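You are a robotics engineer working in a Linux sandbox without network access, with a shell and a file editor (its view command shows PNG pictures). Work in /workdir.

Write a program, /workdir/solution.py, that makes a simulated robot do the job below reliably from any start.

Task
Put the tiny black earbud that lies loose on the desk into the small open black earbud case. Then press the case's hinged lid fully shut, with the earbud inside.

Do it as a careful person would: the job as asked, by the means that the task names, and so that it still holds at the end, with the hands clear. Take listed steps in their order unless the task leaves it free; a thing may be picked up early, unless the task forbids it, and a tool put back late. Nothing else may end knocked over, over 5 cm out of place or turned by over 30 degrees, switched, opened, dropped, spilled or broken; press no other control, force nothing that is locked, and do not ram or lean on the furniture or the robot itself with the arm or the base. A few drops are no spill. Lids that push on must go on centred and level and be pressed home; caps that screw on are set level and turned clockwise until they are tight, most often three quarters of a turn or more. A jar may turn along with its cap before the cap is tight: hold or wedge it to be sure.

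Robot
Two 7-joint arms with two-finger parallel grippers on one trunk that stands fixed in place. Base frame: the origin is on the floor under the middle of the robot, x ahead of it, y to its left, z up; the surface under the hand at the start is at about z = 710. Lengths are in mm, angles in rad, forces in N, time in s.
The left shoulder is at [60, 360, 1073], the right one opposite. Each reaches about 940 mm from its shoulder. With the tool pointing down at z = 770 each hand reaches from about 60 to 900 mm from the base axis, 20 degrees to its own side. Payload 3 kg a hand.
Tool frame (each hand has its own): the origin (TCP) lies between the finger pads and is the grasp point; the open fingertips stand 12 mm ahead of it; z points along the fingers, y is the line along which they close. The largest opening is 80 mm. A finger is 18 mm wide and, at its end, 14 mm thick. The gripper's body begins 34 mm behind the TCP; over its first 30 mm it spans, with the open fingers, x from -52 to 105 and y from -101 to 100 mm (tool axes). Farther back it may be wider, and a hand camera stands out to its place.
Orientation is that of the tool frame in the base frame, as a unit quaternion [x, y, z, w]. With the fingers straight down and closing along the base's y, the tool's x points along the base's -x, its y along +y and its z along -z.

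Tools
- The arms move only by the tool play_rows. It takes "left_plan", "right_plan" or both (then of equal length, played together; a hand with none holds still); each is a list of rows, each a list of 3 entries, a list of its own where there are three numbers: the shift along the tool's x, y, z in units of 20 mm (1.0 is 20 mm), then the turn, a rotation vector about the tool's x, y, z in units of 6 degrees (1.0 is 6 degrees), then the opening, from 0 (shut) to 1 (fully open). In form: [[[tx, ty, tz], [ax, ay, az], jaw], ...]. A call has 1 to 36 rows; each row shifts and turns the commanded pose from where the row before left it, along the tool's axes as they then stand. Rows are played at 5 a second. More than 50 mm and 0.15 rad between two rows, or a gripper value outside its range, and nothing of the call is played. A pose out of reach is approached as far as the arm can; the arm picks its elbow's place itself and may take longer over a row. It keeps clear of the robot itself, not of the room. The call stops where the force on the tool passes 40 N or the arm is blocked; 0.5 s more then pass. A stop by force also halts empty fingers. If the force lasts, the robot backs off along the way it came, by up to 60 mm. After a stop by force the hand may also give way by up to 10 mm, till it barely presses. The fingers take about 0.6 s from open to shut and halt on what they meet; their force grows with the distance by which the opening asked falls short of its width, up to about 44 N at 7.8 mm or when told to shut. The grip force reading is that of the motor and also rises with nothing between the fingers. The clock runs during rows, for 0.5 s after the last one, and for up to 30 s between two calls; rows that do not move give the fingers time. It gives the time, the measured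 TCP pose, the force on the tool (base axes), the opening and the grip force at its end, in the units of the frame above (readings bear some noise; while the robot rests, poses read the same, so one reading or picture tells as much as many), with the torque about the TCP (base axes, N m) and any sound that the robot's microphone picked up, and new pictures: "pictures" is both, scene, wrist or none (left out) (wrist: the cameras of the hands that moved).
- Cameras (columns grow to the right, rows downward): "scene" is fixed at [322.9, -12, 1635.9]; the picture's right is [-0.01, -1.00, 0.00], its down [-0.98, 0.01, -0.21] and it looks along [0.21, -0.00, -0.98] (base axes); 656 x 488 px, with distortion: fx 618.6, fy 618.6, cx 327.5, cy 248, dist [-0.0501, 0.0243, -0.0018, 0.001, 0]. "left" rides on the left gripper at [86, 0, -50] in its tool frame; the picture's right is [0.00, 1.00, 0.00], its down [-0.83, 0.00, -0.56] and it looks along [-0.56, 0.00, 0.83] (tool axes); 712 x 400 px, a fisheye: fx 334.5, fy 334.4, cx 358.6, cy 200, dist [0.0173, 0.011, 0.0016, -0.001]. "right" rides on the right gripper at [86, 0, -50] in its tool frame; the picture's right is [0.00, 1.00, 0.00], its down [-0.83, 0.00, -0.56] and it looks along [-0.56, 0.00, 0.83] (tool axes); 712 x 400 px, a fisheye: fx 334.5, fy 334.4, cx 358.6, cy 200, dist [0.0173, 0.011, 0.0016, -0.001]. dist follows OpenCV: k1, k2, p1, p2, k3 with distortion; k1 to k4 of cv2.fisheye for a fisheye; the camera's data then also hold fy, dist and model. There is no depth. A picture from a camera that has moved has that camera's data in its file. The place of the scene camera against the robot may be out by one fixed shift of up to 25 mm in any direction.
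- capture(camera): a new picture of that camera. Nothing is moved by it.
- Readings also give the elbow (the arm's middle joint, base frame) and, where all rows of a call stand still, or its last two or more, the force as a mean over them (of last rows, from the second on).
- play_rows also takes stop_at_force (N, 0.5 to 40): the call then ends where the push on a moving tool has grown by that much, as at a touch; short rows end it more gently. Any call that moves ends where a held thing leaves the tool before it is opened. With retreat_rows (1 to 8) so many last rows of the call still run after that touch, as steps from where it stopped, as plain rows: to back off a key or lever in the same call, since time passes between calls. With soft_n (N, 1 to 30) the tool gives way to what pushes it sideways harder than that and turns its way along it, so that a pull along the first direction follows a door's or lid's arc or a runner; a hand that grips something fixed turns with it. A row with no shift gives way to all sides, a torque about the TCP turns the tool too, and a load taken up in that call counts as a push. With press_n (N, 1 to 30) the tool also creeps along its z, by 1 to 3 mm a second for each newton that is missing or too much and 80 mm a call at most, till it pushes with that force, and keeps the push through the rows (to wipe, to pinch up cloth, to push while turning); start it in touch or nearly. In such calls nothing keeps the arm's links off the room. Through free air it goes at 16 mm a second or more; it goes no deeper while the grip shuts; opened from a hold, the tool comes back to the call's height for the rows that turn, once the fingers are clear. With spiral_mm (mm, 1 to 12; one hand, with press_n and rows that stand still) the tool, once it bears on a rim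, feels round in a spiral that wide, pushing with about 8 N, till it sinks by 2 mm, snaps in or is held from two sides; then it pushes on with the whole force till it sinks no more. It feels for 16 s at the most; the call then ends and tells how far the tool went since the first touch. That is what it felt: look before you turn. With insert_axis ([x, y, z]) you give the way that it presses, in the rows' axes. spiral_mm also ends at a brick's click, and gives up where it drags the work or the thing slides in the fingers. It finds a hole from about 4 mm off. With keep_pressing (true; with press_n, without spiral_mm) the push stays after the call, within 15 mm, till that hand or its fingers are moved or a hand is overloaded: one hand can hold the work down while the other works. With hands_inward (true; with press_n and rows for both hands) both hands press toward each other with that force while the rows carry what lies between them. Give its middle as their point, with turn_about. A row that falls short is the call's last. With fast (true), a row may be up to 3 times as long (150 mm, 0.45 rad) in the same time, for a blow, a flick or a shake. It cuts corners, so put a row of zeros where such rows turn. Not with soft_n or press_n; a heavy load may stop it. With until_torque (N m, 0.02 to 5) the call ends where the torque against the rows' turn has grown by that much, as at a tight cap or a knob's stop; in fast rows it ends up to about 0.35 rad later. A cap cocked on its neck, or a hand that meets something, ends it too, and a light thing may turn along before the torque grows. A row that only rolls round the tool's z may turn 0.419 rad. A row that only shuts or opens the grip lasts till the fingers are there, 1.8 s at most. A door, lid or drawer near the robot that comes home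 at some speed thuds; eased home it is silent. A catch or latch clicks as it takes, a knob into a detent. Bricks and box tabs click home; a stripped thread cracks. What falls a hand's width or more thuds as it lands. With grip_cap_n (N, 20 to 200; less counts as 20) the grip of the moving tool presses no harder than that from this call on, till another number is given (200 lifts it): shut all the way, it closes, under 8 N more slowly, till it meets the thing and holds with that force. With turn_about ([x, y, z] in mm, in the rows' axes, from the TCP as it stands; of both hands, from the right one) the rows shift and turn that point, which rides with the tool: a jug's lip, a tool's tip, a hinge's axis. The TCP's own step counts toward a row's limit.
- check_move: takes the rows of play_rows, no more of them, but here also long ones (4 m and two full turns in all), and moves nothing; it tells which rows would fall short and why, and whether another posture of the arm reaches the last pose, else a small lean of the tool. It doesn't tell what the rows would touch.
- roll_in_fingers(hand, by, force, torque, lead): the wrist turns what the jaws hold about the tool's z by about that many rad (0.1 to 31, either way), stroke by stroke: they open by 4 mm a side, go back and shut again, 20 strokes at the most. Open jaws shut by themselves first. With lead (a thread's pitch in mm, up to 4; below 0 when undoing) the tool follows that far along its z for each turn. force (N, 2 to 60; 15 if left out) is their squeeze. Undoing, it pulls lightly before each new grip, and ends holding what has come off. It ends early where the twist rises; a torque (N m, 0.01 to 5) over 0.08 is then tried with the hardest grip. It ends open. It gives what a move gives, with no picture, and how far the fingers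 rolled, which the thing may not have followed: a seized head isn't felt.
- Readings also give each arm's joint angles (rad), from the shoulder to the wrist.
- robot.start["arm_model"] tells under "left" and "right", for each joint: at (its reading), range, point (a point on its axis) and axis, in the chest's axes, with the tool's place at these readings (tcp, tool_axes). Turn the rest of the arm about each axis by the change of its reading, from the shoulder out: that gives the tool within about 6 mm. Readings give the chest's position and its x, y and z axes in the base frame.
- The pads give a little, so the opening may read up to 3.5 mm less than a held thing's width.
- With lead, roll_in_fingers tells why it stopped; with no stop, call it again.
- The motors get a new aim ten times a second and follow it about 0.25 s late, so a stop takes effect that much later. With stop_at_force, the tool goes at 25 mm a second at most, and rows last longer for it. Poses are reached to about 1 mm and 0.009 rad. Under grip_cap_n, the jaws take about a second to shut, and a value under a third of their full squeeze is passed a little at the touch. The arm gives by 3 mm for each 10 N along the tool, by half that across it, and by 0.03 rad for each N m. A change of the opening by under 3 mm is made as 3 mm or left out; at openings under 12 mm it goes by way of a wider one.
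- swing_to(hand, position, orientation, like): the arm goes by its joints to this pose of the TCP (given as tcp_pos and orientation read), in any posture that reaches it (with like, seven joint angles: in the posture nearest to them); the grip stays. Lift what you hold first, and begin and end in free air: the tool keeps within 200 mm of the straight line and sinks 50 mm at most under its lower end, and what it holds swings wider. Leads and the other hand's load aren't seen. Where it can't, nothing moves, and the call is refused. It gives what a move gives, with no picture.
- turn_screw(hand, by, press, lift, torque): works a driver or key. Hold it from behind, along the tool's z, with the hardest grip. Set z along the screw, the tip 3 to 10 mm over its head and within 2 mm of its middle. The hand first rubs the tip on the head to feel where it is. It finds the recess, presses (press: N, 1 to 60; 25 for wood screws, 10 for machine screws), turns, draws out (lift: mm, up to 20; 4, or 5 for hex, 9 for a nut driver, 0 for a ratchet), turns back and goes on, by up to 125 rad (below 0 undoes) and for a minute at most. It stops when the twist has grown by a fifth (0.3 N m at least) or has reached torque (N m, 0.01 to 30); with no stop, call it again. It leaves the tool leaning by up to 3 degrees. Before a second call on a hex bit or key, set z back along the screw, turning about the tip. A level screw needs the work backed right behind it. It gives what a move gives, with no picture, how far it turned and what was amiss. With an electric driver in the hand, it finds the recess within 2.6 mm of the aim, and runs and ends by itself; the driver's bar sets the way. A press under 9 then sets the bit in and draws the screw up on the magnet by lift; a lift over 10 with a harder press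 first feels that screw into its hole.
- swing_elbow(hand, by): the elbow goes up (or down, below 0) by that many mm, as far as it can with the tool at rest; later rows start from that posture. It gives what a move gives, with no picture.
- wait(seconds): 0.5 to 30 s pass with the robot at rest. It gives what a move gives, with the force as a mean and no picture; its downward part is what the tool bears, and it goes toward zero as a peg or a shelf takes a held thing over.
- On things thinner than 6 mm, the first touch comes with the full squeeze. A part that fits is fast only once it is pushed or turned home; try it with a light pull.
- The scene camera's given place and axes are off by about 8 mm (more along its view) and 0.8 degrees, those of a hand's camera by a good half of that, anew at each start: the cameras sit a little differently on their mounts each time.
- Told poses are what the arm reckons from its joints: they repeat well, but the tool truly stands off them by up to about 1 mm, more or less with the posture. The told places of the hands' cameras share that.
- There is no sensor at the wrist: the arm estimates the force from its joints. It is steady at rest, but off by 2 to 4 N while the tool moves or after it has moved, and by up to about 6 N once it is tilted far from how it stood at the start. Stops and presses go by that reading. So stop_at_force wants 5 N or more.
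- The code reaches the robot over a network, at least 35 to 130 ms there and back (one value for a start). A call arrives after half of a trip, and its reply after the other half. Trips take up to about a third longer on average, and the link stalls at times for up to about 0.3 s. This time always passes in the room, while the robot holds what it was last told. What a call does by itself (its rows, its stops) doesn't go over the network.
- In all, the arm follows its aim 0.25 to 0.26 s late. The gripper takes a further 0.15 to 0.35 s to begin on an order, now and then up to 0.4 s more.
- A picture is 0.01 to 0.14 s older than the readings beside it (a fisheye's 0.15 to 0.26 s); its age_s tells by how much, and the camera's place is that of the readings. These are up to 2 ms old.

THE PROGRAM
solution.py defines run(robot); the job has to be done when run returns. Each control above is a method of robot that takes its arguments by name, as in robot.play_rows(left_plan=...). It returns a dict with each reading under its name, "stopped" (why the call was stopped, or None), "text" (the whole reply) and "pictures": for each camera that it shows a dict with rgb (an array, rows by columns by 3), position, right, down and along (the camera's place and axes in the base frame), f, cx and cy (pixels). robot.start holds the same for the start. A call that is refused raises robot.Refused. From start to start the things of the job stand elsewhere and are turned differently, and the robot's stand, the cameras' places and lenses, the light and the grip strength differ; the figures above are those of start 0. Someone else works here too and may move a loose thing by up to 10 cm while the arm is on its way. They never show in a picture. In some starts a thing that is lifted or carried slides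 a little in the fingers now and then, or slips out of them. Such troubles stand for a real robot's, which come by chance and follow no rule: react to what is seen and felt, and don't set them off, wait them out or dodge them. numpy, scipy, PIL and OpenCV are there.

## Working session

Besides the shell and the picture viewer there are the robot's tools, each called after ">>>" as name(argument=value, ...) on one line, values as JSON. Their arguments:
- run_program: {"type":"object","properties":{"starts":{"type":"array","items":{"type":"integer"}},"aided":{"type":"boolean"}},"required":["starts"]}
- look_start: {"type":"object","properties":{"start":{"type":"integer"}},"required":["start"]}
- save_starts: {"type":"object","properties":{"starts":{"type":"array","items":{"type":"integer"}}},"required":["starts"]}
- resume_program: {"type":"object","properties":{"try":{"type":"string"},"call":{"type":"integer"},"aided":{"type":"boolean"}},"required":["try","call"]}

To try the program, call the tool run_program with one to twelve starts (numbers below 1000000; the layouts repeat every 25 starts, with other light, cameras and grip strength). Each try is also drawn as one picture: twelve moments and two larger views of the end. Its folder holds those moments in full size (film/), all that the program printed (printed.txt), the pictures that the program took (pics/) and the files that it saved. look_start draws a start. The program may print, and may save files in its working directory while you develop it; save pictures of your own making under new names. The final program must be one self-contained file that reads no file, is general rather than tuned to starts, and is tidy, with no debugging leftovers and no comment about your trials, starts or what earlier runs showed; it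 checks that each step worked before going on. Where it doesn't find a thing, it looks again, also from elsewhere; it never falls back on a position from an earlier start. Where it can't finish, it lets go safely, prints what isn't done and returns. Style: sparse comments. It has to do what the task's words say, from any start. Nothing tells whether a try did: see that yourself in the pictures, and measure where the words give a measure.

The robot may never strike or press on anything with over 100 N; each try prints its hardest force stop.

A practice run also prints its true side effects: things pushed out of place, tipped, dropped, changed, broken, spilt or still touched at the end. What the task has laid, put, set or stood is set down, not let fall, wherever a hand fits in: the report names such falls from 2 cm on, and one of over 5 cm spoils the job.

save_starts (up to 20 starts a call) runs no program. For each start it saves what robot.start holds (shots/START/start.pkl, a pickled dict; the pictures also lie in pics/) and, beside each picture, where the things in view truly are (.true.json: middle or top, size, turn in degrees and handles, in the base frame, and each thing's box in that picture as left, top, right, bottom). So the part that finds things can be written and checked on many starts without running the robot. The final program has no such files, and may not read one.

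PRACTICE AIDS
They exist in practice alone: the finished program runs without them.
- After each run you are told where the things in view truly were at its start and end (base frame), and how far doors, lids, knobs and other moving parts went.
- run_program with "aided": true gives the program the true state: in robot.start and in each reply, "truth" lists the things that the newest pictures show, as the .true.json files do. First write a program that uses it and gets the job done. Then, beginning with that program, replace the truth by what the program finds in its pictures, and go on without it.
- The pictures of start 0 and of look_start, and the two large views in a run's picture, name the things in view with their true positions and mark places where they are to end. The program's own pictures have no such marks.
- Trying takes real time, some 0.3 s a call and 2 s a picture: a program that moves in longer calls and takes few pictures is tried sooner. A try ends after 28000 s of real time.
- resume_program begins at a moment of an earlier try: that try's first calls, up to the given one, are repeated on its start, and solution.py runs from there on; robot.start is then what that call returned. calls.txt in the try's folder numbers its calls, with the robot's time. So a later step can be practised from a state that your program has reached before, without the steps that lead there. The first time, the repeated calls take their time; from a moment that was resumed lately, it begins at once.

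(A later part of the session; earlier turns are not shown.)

```bash
cd /workdir; cat > summ.py <<'E'
import pickle,json,glob,sys,numpy as np
for s in sorted(int(p.split('/')[1]) for p in glob.glob('shots/*')):
    d=pickle.load(open(f'shots/{s}/start.pkl','rb'))
    T={}
    for c in ['left','right','scene']:
        for t in json.load(open(f'shots/{s}/pics/000_{c}.true.json'))['things']: T[t['name']]=t
    e=T.get('earbud');c=T.get('earbud case');l=T.get('earbud case lid');m=T.get('microphone')
    off=None
    for n,r in [('microphone',(564,124)),('microphone arm',(585,246)),('left ctrl key',(556,-296)),('headset',(650,385))]:
        if n in T: off=np.array(T[n]['centre'][:2])-r;break
    if off is None: off=np.array([np.nan]*2)
    sc=d['pictures']['scene']
    print(s,'off',off,'bud',e and (np.array(e['centre'][:2])-off,e['yaw']),'case',c and (np.array(c['centre'][:2])-off,c['yaw']), 'cam',sc['position'],sc['f'],sc['rgb'].shape,d['pictures']['right']['f'],d['pictures']['right']['rgb'].shape, d['right_tcp_pos'],d['left_tcp_pos'])
E
python3 summ.py; python3 - <<'E'
import json,glob
n=set()
for f in glob.glob('/workdir/shots/*/pics/*.true.json'):
    for t in json.load(open(f))['things']: n.add(t['name'])
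print(n)
E
```

```text
0 off [0. 0.] bud (array([641.,  -9.]), -13.0) case (array([559., -15.]), 133.0) cam [ 322.9  -12.  1635.9] 618.6 (488, 656, 3) 334.5 (400, 712, 3) [526.2, -298.0, 1014.3] [638.4, 280.7, 973.8]
1 off [0. 0.] bud (array([608., -72.]), 69.0) case (array([518., 112.]), 79.0) cam [ 121.   157.6 1936.4] 618.6 (488, 656, 3) 334.5 (400, 712, 3) [536.6, -130.8, 950.4] [590.0, 366.7, 1027.8]
2 off [-50. -50.] bud (array([499.,  92.]), 146.0) case (array([663.,   9.]), 7.0) cam [ 225.    24.9 1611.3] 553.2 (488, 656, 3) 334.5 (400, 712, 3) [620.0, -318.2, 975.1] [586.7, 205.1, 958.2]
3 off [ 0. 50.] bud (array([568., -46.]), -78.0) case (array([483.,  65.]), 179.0) cam [ 478.    94.2 1589.2] 618.6 (488, 656, 3) 334.5 (400, 712, 3) [632.0, -114.5, 982.5] [488.5, 254.5, 1040.0]
4 off [ 50. -50.] bud (array([594.,  -4.]), 143.0) case (array([504.,  38.]), 176.0) cam [ 299.2 -265.4 1564.4] 618.6 (488, 656, 3) 334.5 (400, 712, 3) [610.6, -301.8, 952.2] [641.5, 217.2, 977.6]
5 off [300.   0.] bud (array([522.,  67.]), -27.0) case (array([546.,  -5.]), 106.0) cam [ 833.  -196.1 1554.7] 584.6 (488, 656, 3) 334.5 (400, 712, 3) [633.2, -191.1, 1049.8] [481.3, 256.7, 959.8]
6 off [ 0. 50.] bud (array([524., -41.]), 24.0) case (array([476.,  22.]), 16.0) cam [ 180.5  130.6 1595.4] 618.6 (488, 656, 3) 334.5 (400, 712, 3) [496.8, -134.2, 957.6] [526.2, 344.5, 1037.8]
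7 off [ 0. 50.] bud (array([683.,  65.]), -28.0) case (array([608., -45.]), -132.0) cam [ 558.6 -162.8 1550.3] 618.6 (488, 656, 3) 334.5 (400, 712, 3) [488.2, -192.6, 998.7] [510.7, 183.8, 944.2]
8 off [50.  0.] bud (array([646.,  -9.]), -33.0) case (array([545.,  70.]), 139.0) cam [ 458.4  -99.1 1595.2] 618.6 (488, 656, 3) 334.5 (400, 712, 3) [489.2, -190.4, 1049.7] [520.5, 238.9, 1051.0]
9 off [nan nan] bud (array([nan, nan]), -142.0) case (array([nan, nan]), 171.0) cam [ 386.1   60.8 1645.3] 618.6 (488, 656, 3) 334.5 (400, 712, 3) [558.2, -243.6, 976.4] [651.8, 227.8, 1019.7]
10 off [-50.   0.] bud (array([565., -61.]), -140.0) case (array([475.,  32.]), -34.0) cam [ 303.6 -190.9 1643.4] 618.6 (488, 656, 3) 334.5 (400, 712, 3) [535.7, -247.9, 1019.0] [576.3, 319.2, 1024.7]
11 off [0. 0.] bud (array([605., -28.]), -177.0) case (array([525., 127.]), -171.0) cam [ 326.   201.3 1597.8] 618.6 (488, 656, 3) 334.5 (400, 712, 3) [480.8, -68.2, 1033.7] [517.1, 372.9, 1007.7]
12 off [-50. -50.] bud (array([457., -51.]), -37.0) case (array([564., -50.]), -105.0) cam [ 110.4  -50.9 1609.9] 618.6 (488, 656, 3) 334.5 (400, 712, 3) [499.3, -312.3, 954.8] [623.6, 180.3, 1011.7]
13 off [-50.  50.] bud (array([456.,  87.]), 91.0) case (array([551., -10.]), -47.0) cam [ 153.9  -51.3 1614.4] 618.6 (488, 656, 3) 334.5 (400, 712, 3) [503.5, -187.0, 1001.2] [541.4, 290.1, 1045.9]
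14 off [-250.  -50.] bud (array([452.,   1.]), -121.0) case (array([665.,  38.]), -49.0) cam [ 185.1  -85.1 1674.4] 618.6 (488, 656, 3) 334.5 (400, 712, 3) [500.9, -260.8, 960.9] [479.9, 226.4, 1018.2]
15 off [-100. -100.] bud (array([560.,  37.]), -88.0) case (array([465.,  17.]), -168.0) cam [ 383.8 -132.5 1685.6] 618.6 (488, 656, 3) 334.5 (400, 712, 3) [446.9, -306.1, 1005.0] [660.2, 164.7, 1023.1]
16 off [100.   0.] bud (array([590., -16.]), 174.0) case (array([528., 112.]), -113.0) cam [ 362.1   27.7 1577.4] 618.6 (488, 656, 3) 334.5 (400, 712, 3) [591.7, -214.9, 968.8] [488.5, 332.5, 988.3]
17 off [-200.    0.] bud (array([509., 120.]), -55.0) case (array([598., -37.]), 104.0) cam [ 158.5  216.9 1584.4] 554.8 (488, 656, 3) 334.5 (400, 712, 3) [568.9, -206.5, 959.6] [487.7, 193.9, 981.5]
18 off [ 0. 50.] bud (array([646.,   5.]), -61.0) case (array([485., 105.]), 155.0) cam [ 225.5  151.7 1582.2] 560.8 (488, 656, 3) 334.5 (400, 712, 3) [593.7, -119.2, 1052.1] [456.8, 321.9, 947.7]
19 off [-200.  100.] bud (array([563.,   7.]), -58.0) case (array([648.,  43.]), 89.0) cam [ 569.2  329.9 1576.3] 618.6 (488, 656, 3) 334.5 (400, 712, 3) [485.2, -5.5, 1015.3] [542.9, 429.4, 997.3]
20 off [ 0. 50.] bud (array([456.,   2.]), 159.0) case (array([498.,  77.]), 175.0) cam [ 332.    60.8 1686.2] 618.6 (488, 656, 3) 334.5 (400, 712, 3) [626.1, -158.3, 1038.5] [550.9, 431.2, 962.9]
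21 off [-200.    0.] bud (array([563., -70.]), 152.0) case (array([687., 107.]), -45.0) cam [ 276.9 -182.6 1631. ] 563.7 (488, 656, 3) 334.5 (400, 712, 3) [628.6, -211.8, 945.7] [608.9, 299.2, 994.6]
22 off [-50.  50.] bud (array([675., -45.]), -54.0) case (array([520.,  61.]), -79.0) cam [ 337.9  -27.3 1577.6] 618.6 (488, 656, 3) 334.5 (400, 712, 3) [499.3, -128.4, 970.9] [494.3, 285.7, 1034.7]
23 off [0. 0.] bud (array([582., 105.]), -162.0) case (array([503.,  17.]), -82.0) cam [1173.6  314.6 1526.7] 618.6 (488, 656, 3) 334.5 (400, 712, 3) [521.4, -201.1, 1019.6] [469.2, 225.2, 1013.6]
24 off [  0. -50.] bud (array([576.,  10.]), -55.0) case (array([505., -67.]), -12.0) cam [ 531.7  -88.  1602.7] 618.6 (488, 656, 3) 334.5 (400, 712, 3) [456.7, -307.0, 975.9] [644.1, 126.4, 972.9]
25 off [0. 0.] bud (array([641.,  -9.]), -13.0) case (array([559., -15.]), 133.0) cam [ 364.7   69.3 1561.4] 618.6 (488, 656, 3) 334.5 (400, 712, 3) [596.9, -267.2, 955.4] [478.7, 198.4, 981.6]
26 off [0. 0.] bud (array([608., -72.]), 69.0) case (array([518., 112.]), 79.0) cam [ 216.6  -16.3 1555.3] 618.6 (488, 656, 3) 334.5 (400, 712, 3) [520.9, -162.2, 998.4] [483.7, 269.1, 977.0]
27 off [-50. -50.] bud (array([499.,  92.]), 146.0) case (array([663.,   9.]), 7.0) cam [ 336.3 -116.6 1603.4] 618.6 (488, 656, 3) 334.5 (400, 712, 3) [567.6, -260.6, 1035.8] [609.2, 166.5, 1008.4]
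28 off [ 0. 50.] bud (array([568., -46.]), -78.0) case (array([483.,  65.]), 179.0) cam [ 246.   -10.2 1569. ] 618.6 (488, 656, 3) 334.5 (400, 712, 3) [589.8, -129.0, 945.5] [583.8, 317.8, 968.8]
29 off [ 50. -50.] bud (array([594.,  -4.]), 143.0) case (array([504.,  38.]), 176.0) cam [ 262.2   21.8 1572.9] 618.6 (488, 656, 3) 334.5 (400, 712, 3) [630.3, -289.1, 988.7] [560.4, 201.5, 1050.1]
30 off [300.   0.] bud (array([522.,  67.]), -27.0) case (array([546.,  -5.]), 106.0) cam [ 589.6  176.4 1583. ] 618.6 (488, 656, 3) 334.5 (400, 712, 3) [525.0, -207.0, 994.6] [562.3, 246.6, 977.9]
31 off [ 0. 50.] bud (array([524., -41.]), 24.0) case (array([476.,  22.]), 16.0) cam [ 426.2  131.2 1597.3] 618.6 (488, 656, 3) 334.5 (400, 712, 3) [583.6, -135.3, 980.1] [440.5, 292.7, 950.5]
32 off [ 0. 50.] bud (array([683.,  65.]), -28.0) case (array([608., -45.]), -132.0) cam [ 760.1  187.6 1594.8] 618.6 (488, 656, 3) 334.5 (400, 712, 3) [596.7, -291.1, 1023.1] [563.9, 333.8, 957.1]
33 off [50.  0.] bud (array([646.,  -9.]), -33.0) case (array([545.,  70.]), 139.0) cam [ 261.6  -24.7 1569. ] 618.6 (488, 656, 3) 334.5 (400, 712, 3) [577.4, -155.3, 1077.9] [579.5, 320.3, 1058.8]
34 off [-100.    0.] bud (array([667.,  13.]), -142.0) case (array([573.,   2.]), 171.0) cam [ 266.5 -127.9 1615.2] 535.6 (488, 656, 3) 334.5 (400, 712, 3) [575.5, -197.2, 1036.8] [600.7, 312.4, 1029.1]
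35 off [-50.   0.] bud (array([565., -61.]), -140.0) case (array([475.,  32.]), -34.0) cam [ 297.5 -120.5 1613.6] 618.6 (488, 656, 3) 334.5 (400, 712, 3) [480.6, -201.4, 994.4] [599.6, 224.0, 1006.3]
36 off [0. 0.] bud (array([605., -28.]), -177.0) case (array([525., 127.]), -171.0) cam [ 418.1  322.9 1573.9] 618.6 (488, 656, 3) 334.5 (400, 712, 3) [564.5, -157.5, 969.9] [486.4, 366.5, 1037.7]
37 off [-50. -50.] bud (array([457., -51.]), -37.0) case (array([564., -50.]), -105.0) cam [ 235.8 -263.  1621.8] 618.6 (488, 656, 3) 334.5 (400, 712, 3) [482.8, -369.8, 995.1] [544.3, 141.9, 1009.8]
38 off [-50.  50.] bud (array([456.,  87.]), 91.0) case (array([551., -10.]), -47.0) cam [ 181.5  112.6 1610.7] 618.6 (488, 656, 3) 334.5 (400, 712, 3) [545.9, -184.7, 965.8] [522.0, 321.0, 954.4]
39 off [-250.  -50.] bud (array([452.,   1.]), -121.0) case (array([665.,  38.]), -49.0) cam [ 266.5  -84.5 1742.1] 618.6 (488, 656, 3) 334.5 (400, 712, 3) [593.8, -278.0, 1033.9] [645.1, 249.5, 961.0]
{'z key', 'three key', 'microphone arm', 'w key', 'function one key', 'small monitor', 'steel tumbler', 'function three key', 'earbud case', 'q key', 'function two key', 'aluminium wrist rest', 'caps key', 'one key', 'microphone forearm', 'd key', 'left shift key', 'lantern handle', 'desk riser', 'a key', 'esc key', 'earbud case lid', 'headset', 'two key', 'tab key', 'microphone mute button', 'left alt key', 'microphone', 'tick key', 's key', 'earbud', 'light bar lead', 'lantern dial', 'wide monitor', 'table lantern', 'brown phone', 'e key', 'left ctrl key', 'sys key', 'x key'}
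```

```bash
cd /workdir; python3 - <<'E'
import json,glob,numpy as np,collections
A=collections.defaultdict(list)
for s in range(40):
    T={}
    for c in ['left','right','scene']:
        for t in json.load(open(f'shots/{s}/pics/000_{c}.true.json'))['things']: T[t['name']]=t
    off=None
    for n,r in [('microphone',(564,124)),('microphone arm',(585,246)),('left ctrl key',(556,-296)),('headset',(650,385))]:
        if n in T: off=np.array(T[n]['centre'][:2])-r;break
    if off is None: continue
    for n,t in T.items():
        if 'key' in n or 'earbud' in n: continue
        c=np.array(t['centre']);c[:2]-=off
        A[n].append((s,c.tolist(),{k:v for k,v in t.items() if k not in('name','centre','box')}))
for n,v in A.items():
    print(n,len(v),set(tuple(x[1]) for x in v),v[0][0],v[0][2])
E
python3 -c "
from PIL import Image
W=Image.new('RGB',(712*2,400*3))
for i,(s,c) in enumerate([(1,'right'),(11,'right'),(19,'right'),(3,'right'),(24,'left'),(5,'right')]):
    W.paste(Image.open(f'shots/{s}/pics/000_{c}.png'),(712*(i%2),400*(i//2)))
W.save('/tmp/m2.png')
"
```

```text
microphone forearm 37 {(656.0, 240.0, 884.0)} 0 {'moves': 'turns', 'axis': [0.0, 0.0, 1.0], 'pivot': [690.0, 259.0, 825.0], 'now': -0.0, 'shut_open': [-40.0, 60.0]}
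microphone arm 39 {(585.0, 246.0, 813.0)} 0 {'handles': [[583.0, 245.0, 812.0]], 'moves': 'turns', 'axis': [0.0, 0.0, 1.0], 'pivot': [475.0, 232.0, 800.0], 'now': 0.0, 'shut_open': [-50.0, 15.0]}
microphone mute button 38 {(571.0, 141.0, 893.0), (571.0, 140.0, 893.0)} 0 {'handles': [[571.0, 140.0, 895.0]], 'moves': 'slides', 'axis': [0.09, 0.21, -0.97], 'now': -0.0, 'shut_open': [0.0, 2.0]}
microphone 35 {(564.0, 124.0, 860.0)} 0 {'moves': 'turns', 'axis': [-0.92, 0.4, 0.0], 'pivot': [615.0, 217.0, 888.0], 'now': -0.0, 'shut_open': [-10.0, 45.0]}
headset 23 {(650.0, 385.0, 801.0)} 0 {'size': [84.0, 181.0, 197.0], 'yaw': -90.0, 'tilt': 0, 'foot_top_z': [703.0, 900.0]}
brown phone 17 {(807.0, -159.0, 828.0)} 1 {'size': [76.0, 155.0, 10.0], 'yaw': 1.0, 'tilt': 62, 'foot_top_z': [792.0, 864.0]}
small monitor 6 {(828.0, -418.0, 846.0)} 2 {'moves': 'turns', 'axis': [0.0, -1.0, 0.0], 'pivot': [771.0, -468.0, 810.0], 'now': -0.0, 'shut_open': [0.0, 20.0]}
steel tumbler 10 {(761.0, 6.0, 796.0)} 3 {'size': [82.0, 80.0, 172.0], 'yaw': -90.0, 'tilt': 0, 'foot_top_z': [710.0, 882.0]}
lantern dial 4 {(972.0, 199.0, 848.0)} 15 {'handles': [[872.0, 99.0, 849.0]], 'moves': 'turns', 'axis': [0.0, 0.0, -1.0], 'pivot': [872.0, 99.0, 844.0], 'now': 120.0, 'shut_open': [0.0, 180.0]}
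lantern handle 4 {(972.0, 199.0, 836.0)} 15 {'handles': [[872.0, 99.0, 902.0]], 'moves': 'turns', 'axis': [-0.14, -0.99, 0.0], 'pivot': [872.0, 99.0, 743.0], 'now': 0.0, 'shut_open': [-80.0, 80.0]}
aluminium wrist rest 1 {(493.0, -440.0, 722.0)} 30 {'size': [364.0, 84.0, 18.0], 'yaw': -90.0, 'tilt': 0, 'foot_top_z': [713.0, 731.0]}
table lantern 1 {(972.0, 199.0, 777.0)} 39 {'size': [100.0, 100.0, 134.0], 'yaw': -98.0, 'tilt': 0, 'foot_top_z': [710.0, 844.0]}
wide monitor 1 {(945.0, -424.0, 1135.0)} 39 {'moves': 'turns', 'axis': [0.0, 0.0, 1.0], 'pivot': [805.0, -475.0, 1145.0], 'now': 0.0, 'shut_open': [-5.0, 5.0]}
light bar lead 1 {(1095.0, -486.0, 987.0)} 39 {'corners': [[994.0, -618.0, 680.0], [725.0, -481.0, 1343.0], [725.0, -481.0, 1343.0], [993.0, -619.0, 677.0]], 'top_z': 1343.0}
desk riser 1 {(957.0, -435.0, 781.0)} 39 {'size': [980.0, 356.0, 141.0], 'yaw': -90.0, 'tilt': 0, 'foot_top_z': [710.0, 851.0]}
```

View /tmp/m2.png

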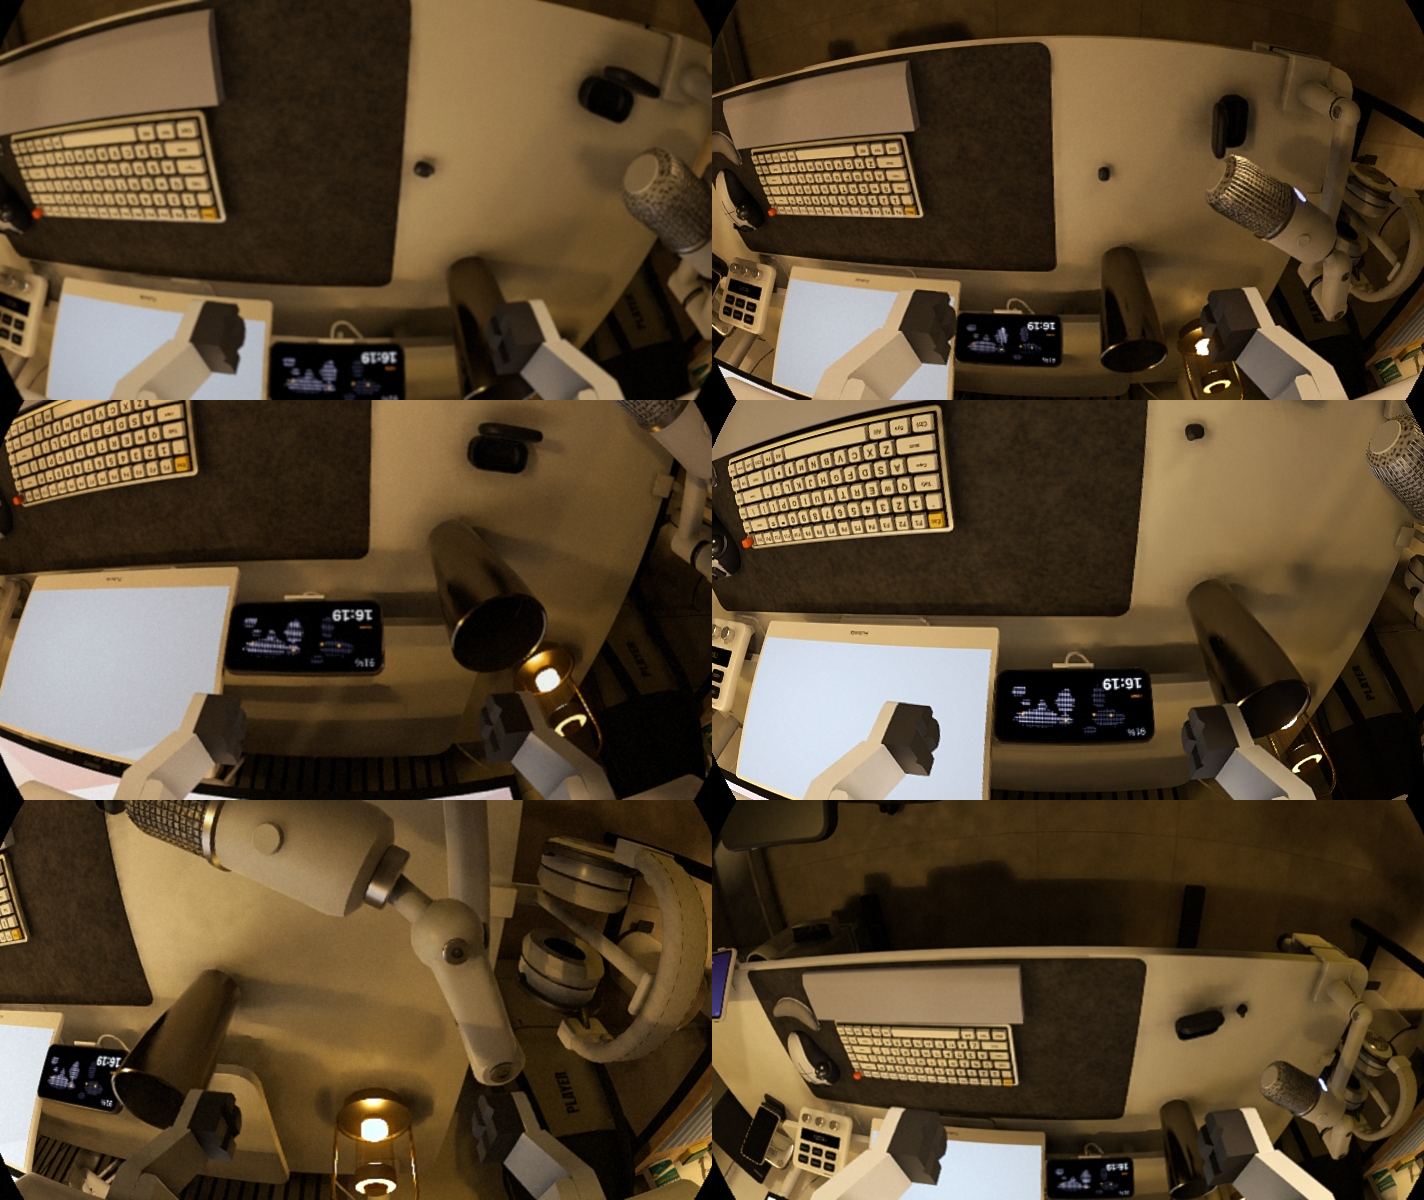

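>>> look_start(start=23)

```text
clock: 0.0
left_tcp_pos: [469.2, 225.2, 1013.6]
left_orientation: [0.0, 1.0, 0.0, 0.0]
left_ft_force: [0.0, 0.0, 0.0]
left_ft_torque: [0.0, 0.0, 0.0]
left_width: 80.0
left_grip_force: 0.2
left_joint angles: [0.175, -0.279, 0.143, 2.531, 0.051, 0.888, 0.279]
left_elbow: [49.0, 349.9, 1399.0]
right_tcp_pos: [521.4, -201.1, 1019.6]
right_orientation: [0.0, 1.0, 0.0, 0.0]
right_ft_force: [0.0, 0.0, 0.0]
right_ft_torque: [0.0, 0.0, 0.0]
right_width: 80.0
right_grip_force: 0.0
right_joint angles: [0.246, -0.115, 0.084, 2.342, 0.012, 0.913, 0.325]
right_elbow: [102.1, -341.9, 1396.0]
chest position: [-0.2, 0.1, 1073.1]
chest axes: [[1.0, 0.0, 0.0], [0.0, 1.0, 0.0], [0.0, 0.0, 1.0]]
pictures: runs/003_start23/pics/000_scene.png, runs/003_start23/pics/000_right.png, runs/003_start23/pics/000_left.png
```

View /workdir/runs/003_start23/pics/000_scene.png

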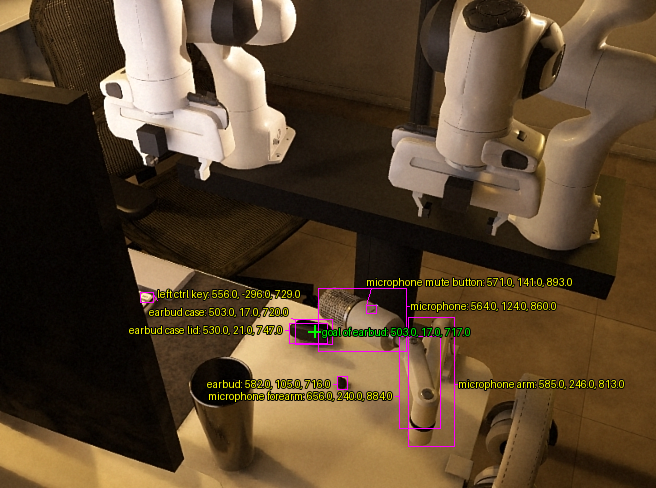

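```bash
mkdir -p /workdir/dev; cd /workdir/dev; cat > lib0.py <<'E'
import numpy as np, pickle
from scipy.spatial.transform import Rotation as Rot
def orient(yaw=0., tx=0., ty=0.):
    return (Rot.from_euler('z',yaw,degrees=True)*Rot.from_quat([0,1,0,0])*Rot.from_euler('y',ty,degrees=True)*Rot.from_euler('x',tx,degrees=True)).as_matrix()
class Bot:
    def __init__(s,robot):
        s.r=robot; s.last=robot.start; s.jaw={'left':1.,'right':1.}; s.log=[]
    def pose(s,h):
        return np.array(s.last[h+'_tcp_pos'],float),Rot.from_quat(s.last[h+'_orientation']).as_matrix()
    def rows(s,h,wps,step=40.,turn=.13,jaw=None):
        p,R=s.pose(h); out=[]
        if jaw is not None: s.jaw[h]=jaw
        for q,Q in wps:
            q=np.array(q,float)
            Q=R if Q is None else Q
            w=Rot.from_matrix(R.T@Q).as_rotvec()
            n=max(1,int(np.ceil(max(np.linalg.norm(q-p)/step,np.linalg.norm(w)/turn))))
            d=(q-p)/n
            for i in range(n):
                out.append([(R.T@d/20).tolist(),(np.degrees(w/n)/6).tolist(),s.jaw[h]])
                R=R@Rot.from_rotvec(w/n).as_matrix()
            p=q
        return out
    def go(s,h,p,R=None,step=40.,turn=.13,jaw=None,hold=0,via=(),**kw):
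        rows=s.rows(h,list(via)+[(p,R)],step,turn,jaw)+[[[0,0,0],[0,0,0],s.jaw[h]]]*hold
        for i in range(0,len(rows),36):
            s.last=s.r.play_rows(**{h+'_plan':rows[i:i+36]},**kw)
            if s.last['stopped']: break
        a,A=s.pose(h)
        print(h,'to',np.round(p,1),'at',a,'rot err %.3f'%(0 if R is None else Rot.from_matrix(A.T@R).magnitude()),'F',s.last[h+'_ft_force'],'w',s.last[h+'_width'],'q',s.last[h+'_joint angles'],s.last['stopped'] or '')
        return s.last
    def snap(s,cam,tag=''):
        r=s.r.capture(camera=cam)
        s.log.append(dict(tag=tag,cam=cam,pic=r['pictures'][cam],read={k:v for k,v in s.last.items() if k!='pictures'},truth=r.get('truth')))
        return r
    def save(s): pickle.dump(s.log,open('log.pkl','wb'))
E
cat > e1.py <<'E'
def run(robot):
    b=Bot(robot)
    b.go('left',[450,300,1150],orient(0))
    print(b.last['text'])
    b.go('left',[450,180,1150],orient(-90,0,-56),hold=2)
    b.go('right',[450,-40,1060],orient(0),hold=2)
    r=b.snap('left','h0'); print(r.keys(), r['text'])
    for y in [30,60,90,45,-30,-60,-90,-135]:
        b.go('right',[450,-40,1060],orient(y),hold=2)
        b.snap('left','h%d'%y)
    b.go('right',[450,-40,1060],orient(0),hold=2)
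    b.go('right',[450,50,1090],orient(90),hold=2); b.snap('left','n90')
    b.go('right',[450,50,1090],orient(90),hold=5,jaw=0.); b.snap('left','n90s'); b.snap('right','shut')
    b.go('right',[450,50,1090],orient(90),hold=5,jaw=0.25); b.snap('left','n90q'); b.snap('right','quarter')
    b.go('right',[450,-100,1060],orient(0),hold=2,jaw=1.,via=[([450,-100,1060],None)])
    b.go('left',[450,380,1100],orient(0),via=[([450,350,1150],None)])
    for p,R in [([520,-60,980],orient(0,0,20)),([560,60,1000],orient(0,0,20)),([450,100,960],orient(0,0,0)),([400,0,950],orient(0,0,-25)),
                ([380,100,850],orient(0,0,-25)),([380,0,800],orient(0,0,-30)),([450,-150,850],orient(45,0,-15)),([600,-130,830],orient(90,0,-25)),
                ([560,-80,800],orient(90,0,0)),([560,-50,790],orient(90,0,0)),([640,-30,790],orient(90,0,0)),([640,-10,760],orient(90,0,0)),
                ([640,-60,800],orient(90,0,0)),([600,-80,800],orient(30,0,0)),([550,-70,800],orient(0,0,0))]:
        b.go('right',p,R,hold=2); b.snap('right','env')
    b.go('right',[520,-200,950],orient(0))
    b.snap('scene','scene')
    b.save()
E
cat lib0.py e1.py > ../solution.py
```

```text
(no output)
```

>>> run_program(starts=[0], aided=true)

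```text
start 0: the program ran to its end; ended at 80 s after 63 calls; force stops 0; side effects: none; picture: runs/004_start0/film.png
truly, at the start (base frame, mm): earbud middle [641.0, -9.0, 716.0], turned -13.0 degrees; earbud case middle [559.0, -15.0, 720.0], turned 133.0 degrees; earbud case lid middle [539.0, -34.0, 747.0], turned to 100.0 degrees (shut 0.0, open 100.0); microphone forearm middle [656.0, 240.0, 884.0], turned to -0.0 degrees (shut -40.0, open 60.0); microphone arm middle [585.0, 246.0, 813.0], turned to 0.0 degrees (shut -50.0, open 15.0); microphone mute button middle [571.0, 140.0, 893.0], slid to -0.0 (shut 0.0, open 2.0); microphone middle [564.0, 124.0, 860.0], turned to -0.0 degrees (shut -10.0, open 45.0); headset middle [650.0, 385.0, 801.0], turned -90.0 degrees; left ctrl key middle [556.0, -296.0, 729.0], slid to -0.0 (shut 0.0, open 3.0); sys key middle [556.0, -320.0, 729.0], slid to -0.0 (shut 0.0, open 3.0); left shift key middle [575.0, -305.0, 730.0], slid to -0.0 (shut 0.0, open 3.0); left alt key middle [556.0, -343.0, 729.0], slid to -0.0 (shut 0.0, open 3.0); z key middle [575.0, -336.0, 730.0], slid to -0.0 (shut 0.0, open 3.0); caps key middle [594.0, -301.0, 731.0], slid to -0.0 (shut 0.0, open 3.0); a key middle [594.0, -327.0, 731.0], slid to -0.0 (shut 0.0, open 3.0); x key middle [575.0, -355.0, 730.0], slid to -0.0 (shut 0.0, open 3.0)
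truly, at the end (base frame, mm): earbud middle [641.0, -9.0, 716.0], turned -13.0 degrees; earbud case middle [559.0, -15.0, 720.0], turned 133.0 degrees; earbud case lid middle [539.0, -34.0, 747.0], turned to 100.0 degrees (shut 0.0, open 100.0); left ctrl key middle [556.0, -296.0, 729.0], slid to -0.0 (shut 0.0, open 3.0); left shift key middle [575.0, -305.0, 730.0], slid to -0.0 (shut 0.0, open 3.0); caps key middle [594.0, -301.0, 731.0], slid to -0.0 (shut 0.0, open 3.0); sys key middle [556.0, -320.0, 729.0], slid to -0.0 (shut 0.0, open 3.0); tab key middle [613.0, -298.0, 732.0], slid to -0.0 (shut 0.0, open 3.0); tick key middle [632.0, -294.0, 733.0], slid to -0.0 (shut 0.0, open 3.0); a key middle [594.0, -327.0, 731.0], slid to -0.0 (shut 0.0, open 3.0); z key middle [575.0, -336.0, 730.0], slid to -0.0 (shut 0.0, open 3.0); left alt key middle [556.0, -343.0, 729.0], slid to -0.0 (shut 0.0, open 3.0); q key middle [613.0, -322.0, 732.0], slid to -0.0 (shut 0.0, open 3.0); one key middle [632.0, -313.0, 733.0], slid to -0.0 (shut 0.0, open 3.0); esc key middle [651.0, -294.0, 734.0], slid to -0.0 (shut 0.0, open 3.0); s key middle [594.0, -346.0, 731.0], slid to -0.0 (shut 0.0, open 3.0)
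truly, parts that move: earbud case lid turns from 0 (shut) to 100 (open) degrees: 100 at the start, 100 to 100 on the way, 100 at the end; microphone forearm turns from -40 (shut) to 60 (open) degrees: -0 at the start, -0 to -0 on the way, -0 at the end; microphone arm turns from -50 (shut) to 15 (open) degrees: 0 at the start, 0 to 0 on the way, 0 at the end; microphone mute button slides from 0 (shut) to 2 (open) mm: -0 at the start, -0 to -0 on the way, -0 at the end; microphone turns from -10 (shut) to 45 (open) degrees: -0 at the start, -0 to -0 on the way, -0 at the end; left ctrl key slides from 0 (shut) to 3 (open) mm: -0 at the start, -0 to -0 on the way, -0 at the end; sys key slides from 0 (shut) to 3 (open) mm: -0 at the start, -0 to -0 on the way, -0 at the end; left shift key slides from 0 (shut) to 3 (open) mm: -0 at the start, -0 to -0 on the way, -0 at the end
0.0 q [-1.038, -1.264, 1.196, 2.244, 1.1, 1.656, -0.218] 
left to [ 450  380 1100] at [ 450.4  380.2 1100.7] rot err 0.006 F [0.6, 0.1, -0.5] w 80.0 q [0.005, -0.506, -0.049, 2.496, -0.031, 1.155, -0.023] 
right to [520 -60 980] at [519.4 -60.8 980. ] rot err 0.003 F [1.6, -0.2, 0.4] w 80.0 q [-1.484, -1.145, 1.555, 1.817, 1.101, 1.833, -0.15] 
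right to [ 560   60 1000] at [560.4  60.5 999.8] rot err 0.003 F [1.1, -1.8, 0.8] w 80.0 q [-1.703, -1.154, 1.689, 1.325, 1.19, 1.913, 0.147] 
right to [450 100 960] at [451.2  99.6 960.4] rot err 0.006 F [0.9, 0.1, 1.3] w 80.0 q [-1.103, -1.288, 1.534, 1.883, 1.29, 1.52, 0.166] 
right to [400   0 950] at [3.997e+02 2.000e-01 9.490e+02] rot err 0.005 F [1.5, -0.4, 0.2] w 80.0 q [-0.614, -1.211, 1.562, 2.471, 1.292, 0.862, 0.105] 
right to [380 100 850] at [380.5  99.5 849.4] rot err 0.002 F [1.9, -0.6, 0.6] w 80.0 q [-0.749, -1.293, 1.841, 2.211, 1.356, 0.773, 0.318] 
right to [380   0 800] at [3.801e+02 1.000e-01 8.012e+02] rot err 0.006 F [1.6, 1.0, 0.3] w 80.0 q [-0.733, -1.236, 2.023, 2.423, 1.639, 0.497, 0.065] 
right to [ 450 -150  850] at [ 449.6 -150.2  849.3] rot err 0.007 F [0.7, 0.4, 0.7] w 80.0 q [-1.049, -1.082, 1.71, 2.59, 1.702, 1.014, -1.349] 
right to [ 600 -130  830] at [ 599.8 -129.2  829.7] rot err 0.006 F [0.8, -0.4, -0.2] w 80.0 q [-1.695, -1.138, 1.866, 2.056, 1.681, 1.354, -2.182] 
right to [560 -80 800] at [560.  -79.8 800.4] rot err 0.003 F [1.3, 0.0, 1.4] w 80.0 q [-1.456, -1.312, 1.848, 2.009, 1.445, 1.216, -1.84] 
right to [560 -50 790] at [560.6 -50.4 790.1] rot err 0.005 F [1.3, 0.1, 1.0] w 80.0 q [-1.454, -1.344, 1.864, 1.946, 1.461, 1.222, -1.78] 
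right to [640 -30 790] at [639.4 -30.2 789.7] rot err 0.007 F [0.0, -1.6, 0.2] w 80.0 q [-1.689, -1.401, 1.878, 1.623, 1.403, 1.26, -1.684] 
right to [640 -10 760] at [640.2  -9.8 760.4] rot err 0.008 F [0.6, -0.4, 1.5] w 80.0 q [-1.709, -1.442, 1.92, 1.557, 1.433, 1.218, -1.651] 
right to [640 -60 800] at [640.5 -59.7 800.6] rot err 0.008 F [1.9, -0.7, 0.2] w 80.0 q [-1.688, -1.384, 1.855, 1.686, 1.405, 1.272, -1.745] 
right to [600 -80 800] at [600.5 -80.6 799.8] rot err 0.011 F [2.2, 0.1, 1.2] w 80.0 q [-1.562, -1.374, 1.834, 1.878, 1.461, 1.262, -0.791] 
right to [550 -70 800] at [549.9 -69.3 799.6] rot err 0.006 F [0.5, -0.4, 1.0] w 80.0 q [-1.41, -1.363, 1.822, 2.018, 1.482, 1.262, -0.241] 
right to [ 520 -200  950] at [ 518.9 -200.5  949.8] rot err 0.007 F [0.5, 0.1, 0.1] w 80.0 q [-1.309, -1.216, 1.461, 2.314, 1.241, 1.41, -0.473]
```

```bash
cd /workdir/runs/004_start0; ls . pics | head -80 | tr '\n' ' '; head -c 6000 printed.txt; head -20 calls.txt
```

```text
.: calls.txt film film.png log.pkl pics printed.txt solution.py  pics: 000_left.json 000_left.png 000_right.json 000_right.png 000_scene.json 000_scene.png 005_left.json 005_left.png 007_left.json 007_left.png 010_left.json 010_left.png 012_left.json 012_left.png 014_left.json 014_left.png 017_left.json 017_left.png 019_left.json 019_left.png 021_left.json 021_left.png 024_left.json 024_left.png 028_left.json 028_left.png 030_left.json 030_left.png 031_right.json 031_right.png 033_left.json 033_left.png 034_right.json 034_right.png 040_right.json 040_right.png 042_right.json 042_right.png 044_right.json 044_right.png 047_right.json 047_right.png 049_right.json 049_right.png 051_right.json 051_right.png 054_right.json 054_right.png 056_right.json 056_right.png 058_right.json 058_right.png 061_right.json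 061_right.png 063_right.json 063_right.png 065_right.json 065_right.png 067_right.json 067_right.png 070_right.json 070_right.png 072_right.json 072_right.png 074_scene.json 074_scene.png left to [ 450  300 1150] at [ 449.7  300.5 1149.1] rot err 0.004 F [0.7, -0.6, -1.5] w 80.0 q [0.105, -0.524, 0.038, 2.388, 0.021, 1.274, 0.133] 
clock: 2.0
left_tcp_pos: [449.7, 300.5, 1149.1]
left_orientation: [0.0, 1.0, 0.0, 0.002]
left_ft_force: [0.7, -0.6, -1.5]
left_ft_torque: [0.07, 0.12, -0.07]
left_width: 80.0
left_grip_force: 0.1
left_joint angles: [0.105, -0.524, 0.038, 2.388, 0.021, 1.274, 0.133]
left_elbow: [-26.1, 365.9, 1388.1]
right_tcp_pos: [526.5, -298.1, 1014.0]
right_orientation: [0.0, 1.0, 0.0, 0.0]
right_ft_force: [2.2, -0.6, 1.2]
right_ft_torque: [0.06, 0.15, 0.1]
right_width: 80.0
right_grip_force: 0.1
right_joint angles: [0.051, -0.159, 0.08, 2.409, 0.017, 0.892, 0.12]
right_elbow: [91.0, -352.1, 1398.1]
left joints allow a turn about the tool's z of: [4.887, -2.967]
chest position: [0.3, -0.1, 1072.9]
chest axes: [[1.0, 0.0, -0.0003], [0.0, 1.0, 0.0], [0.0003, 0.0, 1.0]]
left to [ 450  180 1150] at [ 450.3  180.1 1151.1] rot err 0.005 F [0.4, -2.5, 0.0] w 80.0 q [0.923, -0.665, -0.703, 2.566, 0.679, 0.916, -1.67] 
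right to [ 450  -40 1060] at [ 450.   -39.6 1059.6] rot err 0.000 F [1.5, -0.3, 2.4] w 80.0 q [0.281, -0.124, 0.396, 2.232, 0.056, 1.025, 0.646] 
dict_keys(['stopped', 'text', 'taken', 'truth', 'pictures']) taken
right to [ 450  -40 1060] at [ 449.8  -40.6 1059.8] rot err 0.003 F [2.4, -0.7, 1.2] w 80.0 q [0.311, -0.126, 0.365, 2.234, 0.054, 1.025, 0.119] 
right to [ 450  -40 1060] at [ 450.   -39.8 1060. ] rot err 0.007 F [2.0, -1.4, 0.9] w 80.0 q [0.342, -0.12, 0.337, 2.231, 0.049, 1.026, -0.391] 
right to [ 450  -40 1060] at [ 450.   -39.9 1060.1] rot err 0.010 F [0.8, -0.9, 0.9] w 80.0 q [0.372, -0.124, 0.309, 2.236, 0.038, 1.019, -0.918] 
right to [ 450  -40 1060] at [ 449.8  -39.8 1060.2] rot err 0.007 F [1.3, -0.5, 1.8] w 80.0 q [0.33, -0.119, 0.349, 2.227, 0.045, 1.033, -0.133] 
right to [ 450  -40 1060] at [ 449.9  -39.8 1060. ] rot err 0.006 F [1.4, -0.5, 1.4] w 80.0 q [0.257, -0.124, 0.419, 2.229, 0.061, 1.031, 1.162] 
right to [ 450  -40 1060] at [ 450.3  -39.8 1060. ] rot err 0.006 F [1.7, -0.8, 0.7] w 80.0 q [0.227, -0.129, 0.449, 2.234, 0.068, 1.019, 1.686] 
right to [ 450  -40 1060] at [ 449.5  -40.  1060.2] rot err 0.003 F [1.9, -0.3, 0.8] w 80.0 q [-0.442, -0.253, 1.079, 2.225, 0.257, 1.052, 2.065] 
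right to [ 450  -40 1060] at [ 450.7  -40.7 1060.2] rot err 0.075 F [1.8, 0.0, 0.2] w 80.0 q [-1.25, -1.724, 1.051, 2.105, 1.435, 2.093, 2.073] 
right to [ 450  -40 1060] at [ 449.6  -40.1 1060.3] rot err 0.010 F [2.1, -1.3, 1.5] w 80.0 q [-1.035, -1.25, 1.244, 2.131, 1.131, 1.669, -0.098] 
right to [ 450   50 1090] at [ 449.8   50.3 1089.5] rot err 0.007 F [2.1, -0.8, -0.1] w 80.0 q [-1.026, -1.002, 1.379, 1.888, 0.967, 1.553, -1.398] 
right to [ 450   50 1090] at [ 450.    49.3 1090.4] rot err 0.003 F [1.9, -0.9, 1.2] w 0.0 q [-1.023, -0.998, 1.375, 1.895, 0.97, 1.55, -1.4] 
right to [ 450   50 1090] at [ 449.9   50.2 1090.1] rot err 0.003 F [0.8, -0.4, 1.3] w 20.1 q [-1.023, -0.998, 1.377, 1.894, 0.97, 1.55, -1.4] 
right to [ 450 -100 1060] at [ 449.7  -99.6 1059.5] rot err 0.003 F [1.7, -0.2, 1.1] w 80.0 q [-1.038, -1.264, 1.196, 2.244, 1.1, 1.656, -0.218] 
left to [ 450  380 1100] at [ 450.4  380.2 1100.7] rot err 0.006 F [0.6, 0.1, -0.5] w 80.0 q [0.005, -0.506, -0.049, 2.496, -0.031, 1.155, -0.023] 
right to [520 -60 980] at [519.4 -60.8 980. ] rot err 0.003 F [1.6, -0.2, 0.4] w 80.0 q [-1.484, -1.145, 1.555, 1.817, 1.101, 1.833, -0.15] 
right to [ 560   60 1000] at [560.4  60.5 999.8] rot err 0.003 F [1.1, -1.8, 0.8] w 80.0 q [-1.703, -1.154, 1.689, 1.325, 1.19, 1.913, 0.147] 
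right to [450 100 960] at [451.2  99.6 960.4] rot err 0.006 F [0.9, 0.1, 1.3] w 80.0 q [-1.103, -1.288, 1.534, 1.883, 1.29, 1.52, 0.166] 
right to [400   0 950] at [3.997e+02 2.000e-01 9.490e+02] rot err 0.005 F [1.5, -0.4, 0.2] w 80.0 q [-0.614, -1.211, 1.562, 2.471, 1.292, 0.862, 0.105] 
right to [380 100 850] at [380.5  99.5 849.4] rot err 0.002 F [1.9, -0.6, 0.6] w 80.0 q [-0.749, -1.293, 1.841, 2.211, 1.356, 0.773, 0.318] 
right to [380   0 800] at [3.801e+02 1.000e-01 8.012e+02] rot err 0.006 F [1.6, 1.0, 0.3] w 80.0 q [-0.733, -1.236, 2.023, 2.423, 1.639, 0.497, 0.065] 
right to [ 450 -150  850] at [ 449.6 -150.2  849.3] rot err 0.007 F [0.7, 0.4, 0.7] w 80.0 q [-1.049, -1.082, 1.71, 2.59, 1.702, 1.014, -1.349] 
right to [ 600 -130  830] at [ 599.8 -129.2  829.7] rot err 0.006 F [0.8, -0.4, -0.2] w 80.0 q [-1.695, -1.138, 1.866, 2.056, 1.681, 1.354, -2.182] 
right to [560 -80 800] at [560.  -79.8 800.4] rot err 0.003 F [1.3, 0.0, 1.4] w 80.0 q [-1.456, -1.312, 1.848, 2.009, 1.445, 1.216, -1.84] 
right to [560 -50 790] at [560.6 -50.4 790.1] rot err 0.005 F [1.3, 0.1, 1.0] w 80.0 q [-1.454, -1.344, 1.864, 1.946, 1.461, 1.222, -1.78] 
right to [640 -30 790] at [639.4 -30.2 789.7] rot err 0.007 F [0.0, -1.6, 0.2] w 80.0 q [-1.689, -1.401, 1.878, 1.623, 1.403, 1.26, -1.684] 
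right to [640 -10 760] at [640.2  -9.8 760.4] rot err 0.008 F [0.6, -0.4, 1.5] w 80.0 q [-1.709, -1.442, 1.92, 1.557, 1.433, 1.218, -1.651] 
right to [640 -60 800] at [640.5 -59.7 800.6] rot err 0.008 F [1.9, -0.7, 0.2] w 80.0 q [-1.688, -1.384, 1.855, 1.686, 1.405, 1.272, -1.745] 
right to [600 -80 800] at [600.5 -80.6 799.8] rot err 0.011 F [2.2, 0.1, 1.2] w 80.0 q [-1.562, -1.374, 1.834, 1.878, 1.461, 1.262, -0.791] 
right to [550 -70 800] at [549.9 -69.3 799.6] rot err 0.006 F [0.5, -0.4, 1.0] w 80.0 q [-1.41, -1.363, 1.822, 2.018, 1.482, 1.262, -0.241] 
right to [ 520 -200  950] at [ 518.9 -200.5  949.8] rot err 0.007 F [0.5, 0.1, 0.1] w 80.0 q [-1.309, -1.216, 1.461, 2.314, 1.241, 1.41, -0.473] 
1 2.0 s play_rows
2 5.8 s play_rows
3 8.2 s play_rows
4 8.3 s capture
5 10.3 s play_rows
6 10.4 s capture
7 12.4 s play_rows
8 12.5 s capture
9 14.5 s play_rows
10 14.6 s capture
11 17.1 s play_rows
12 17.1 s capture
13 20.4 s play_rows
14 20.5 s capture
15 22.5 s play_rows
16 22.6 s capture
17 24.7 s play_rows
18 24.8 s capture
19 27.1 s play_rows
20 27.1 s capture
```

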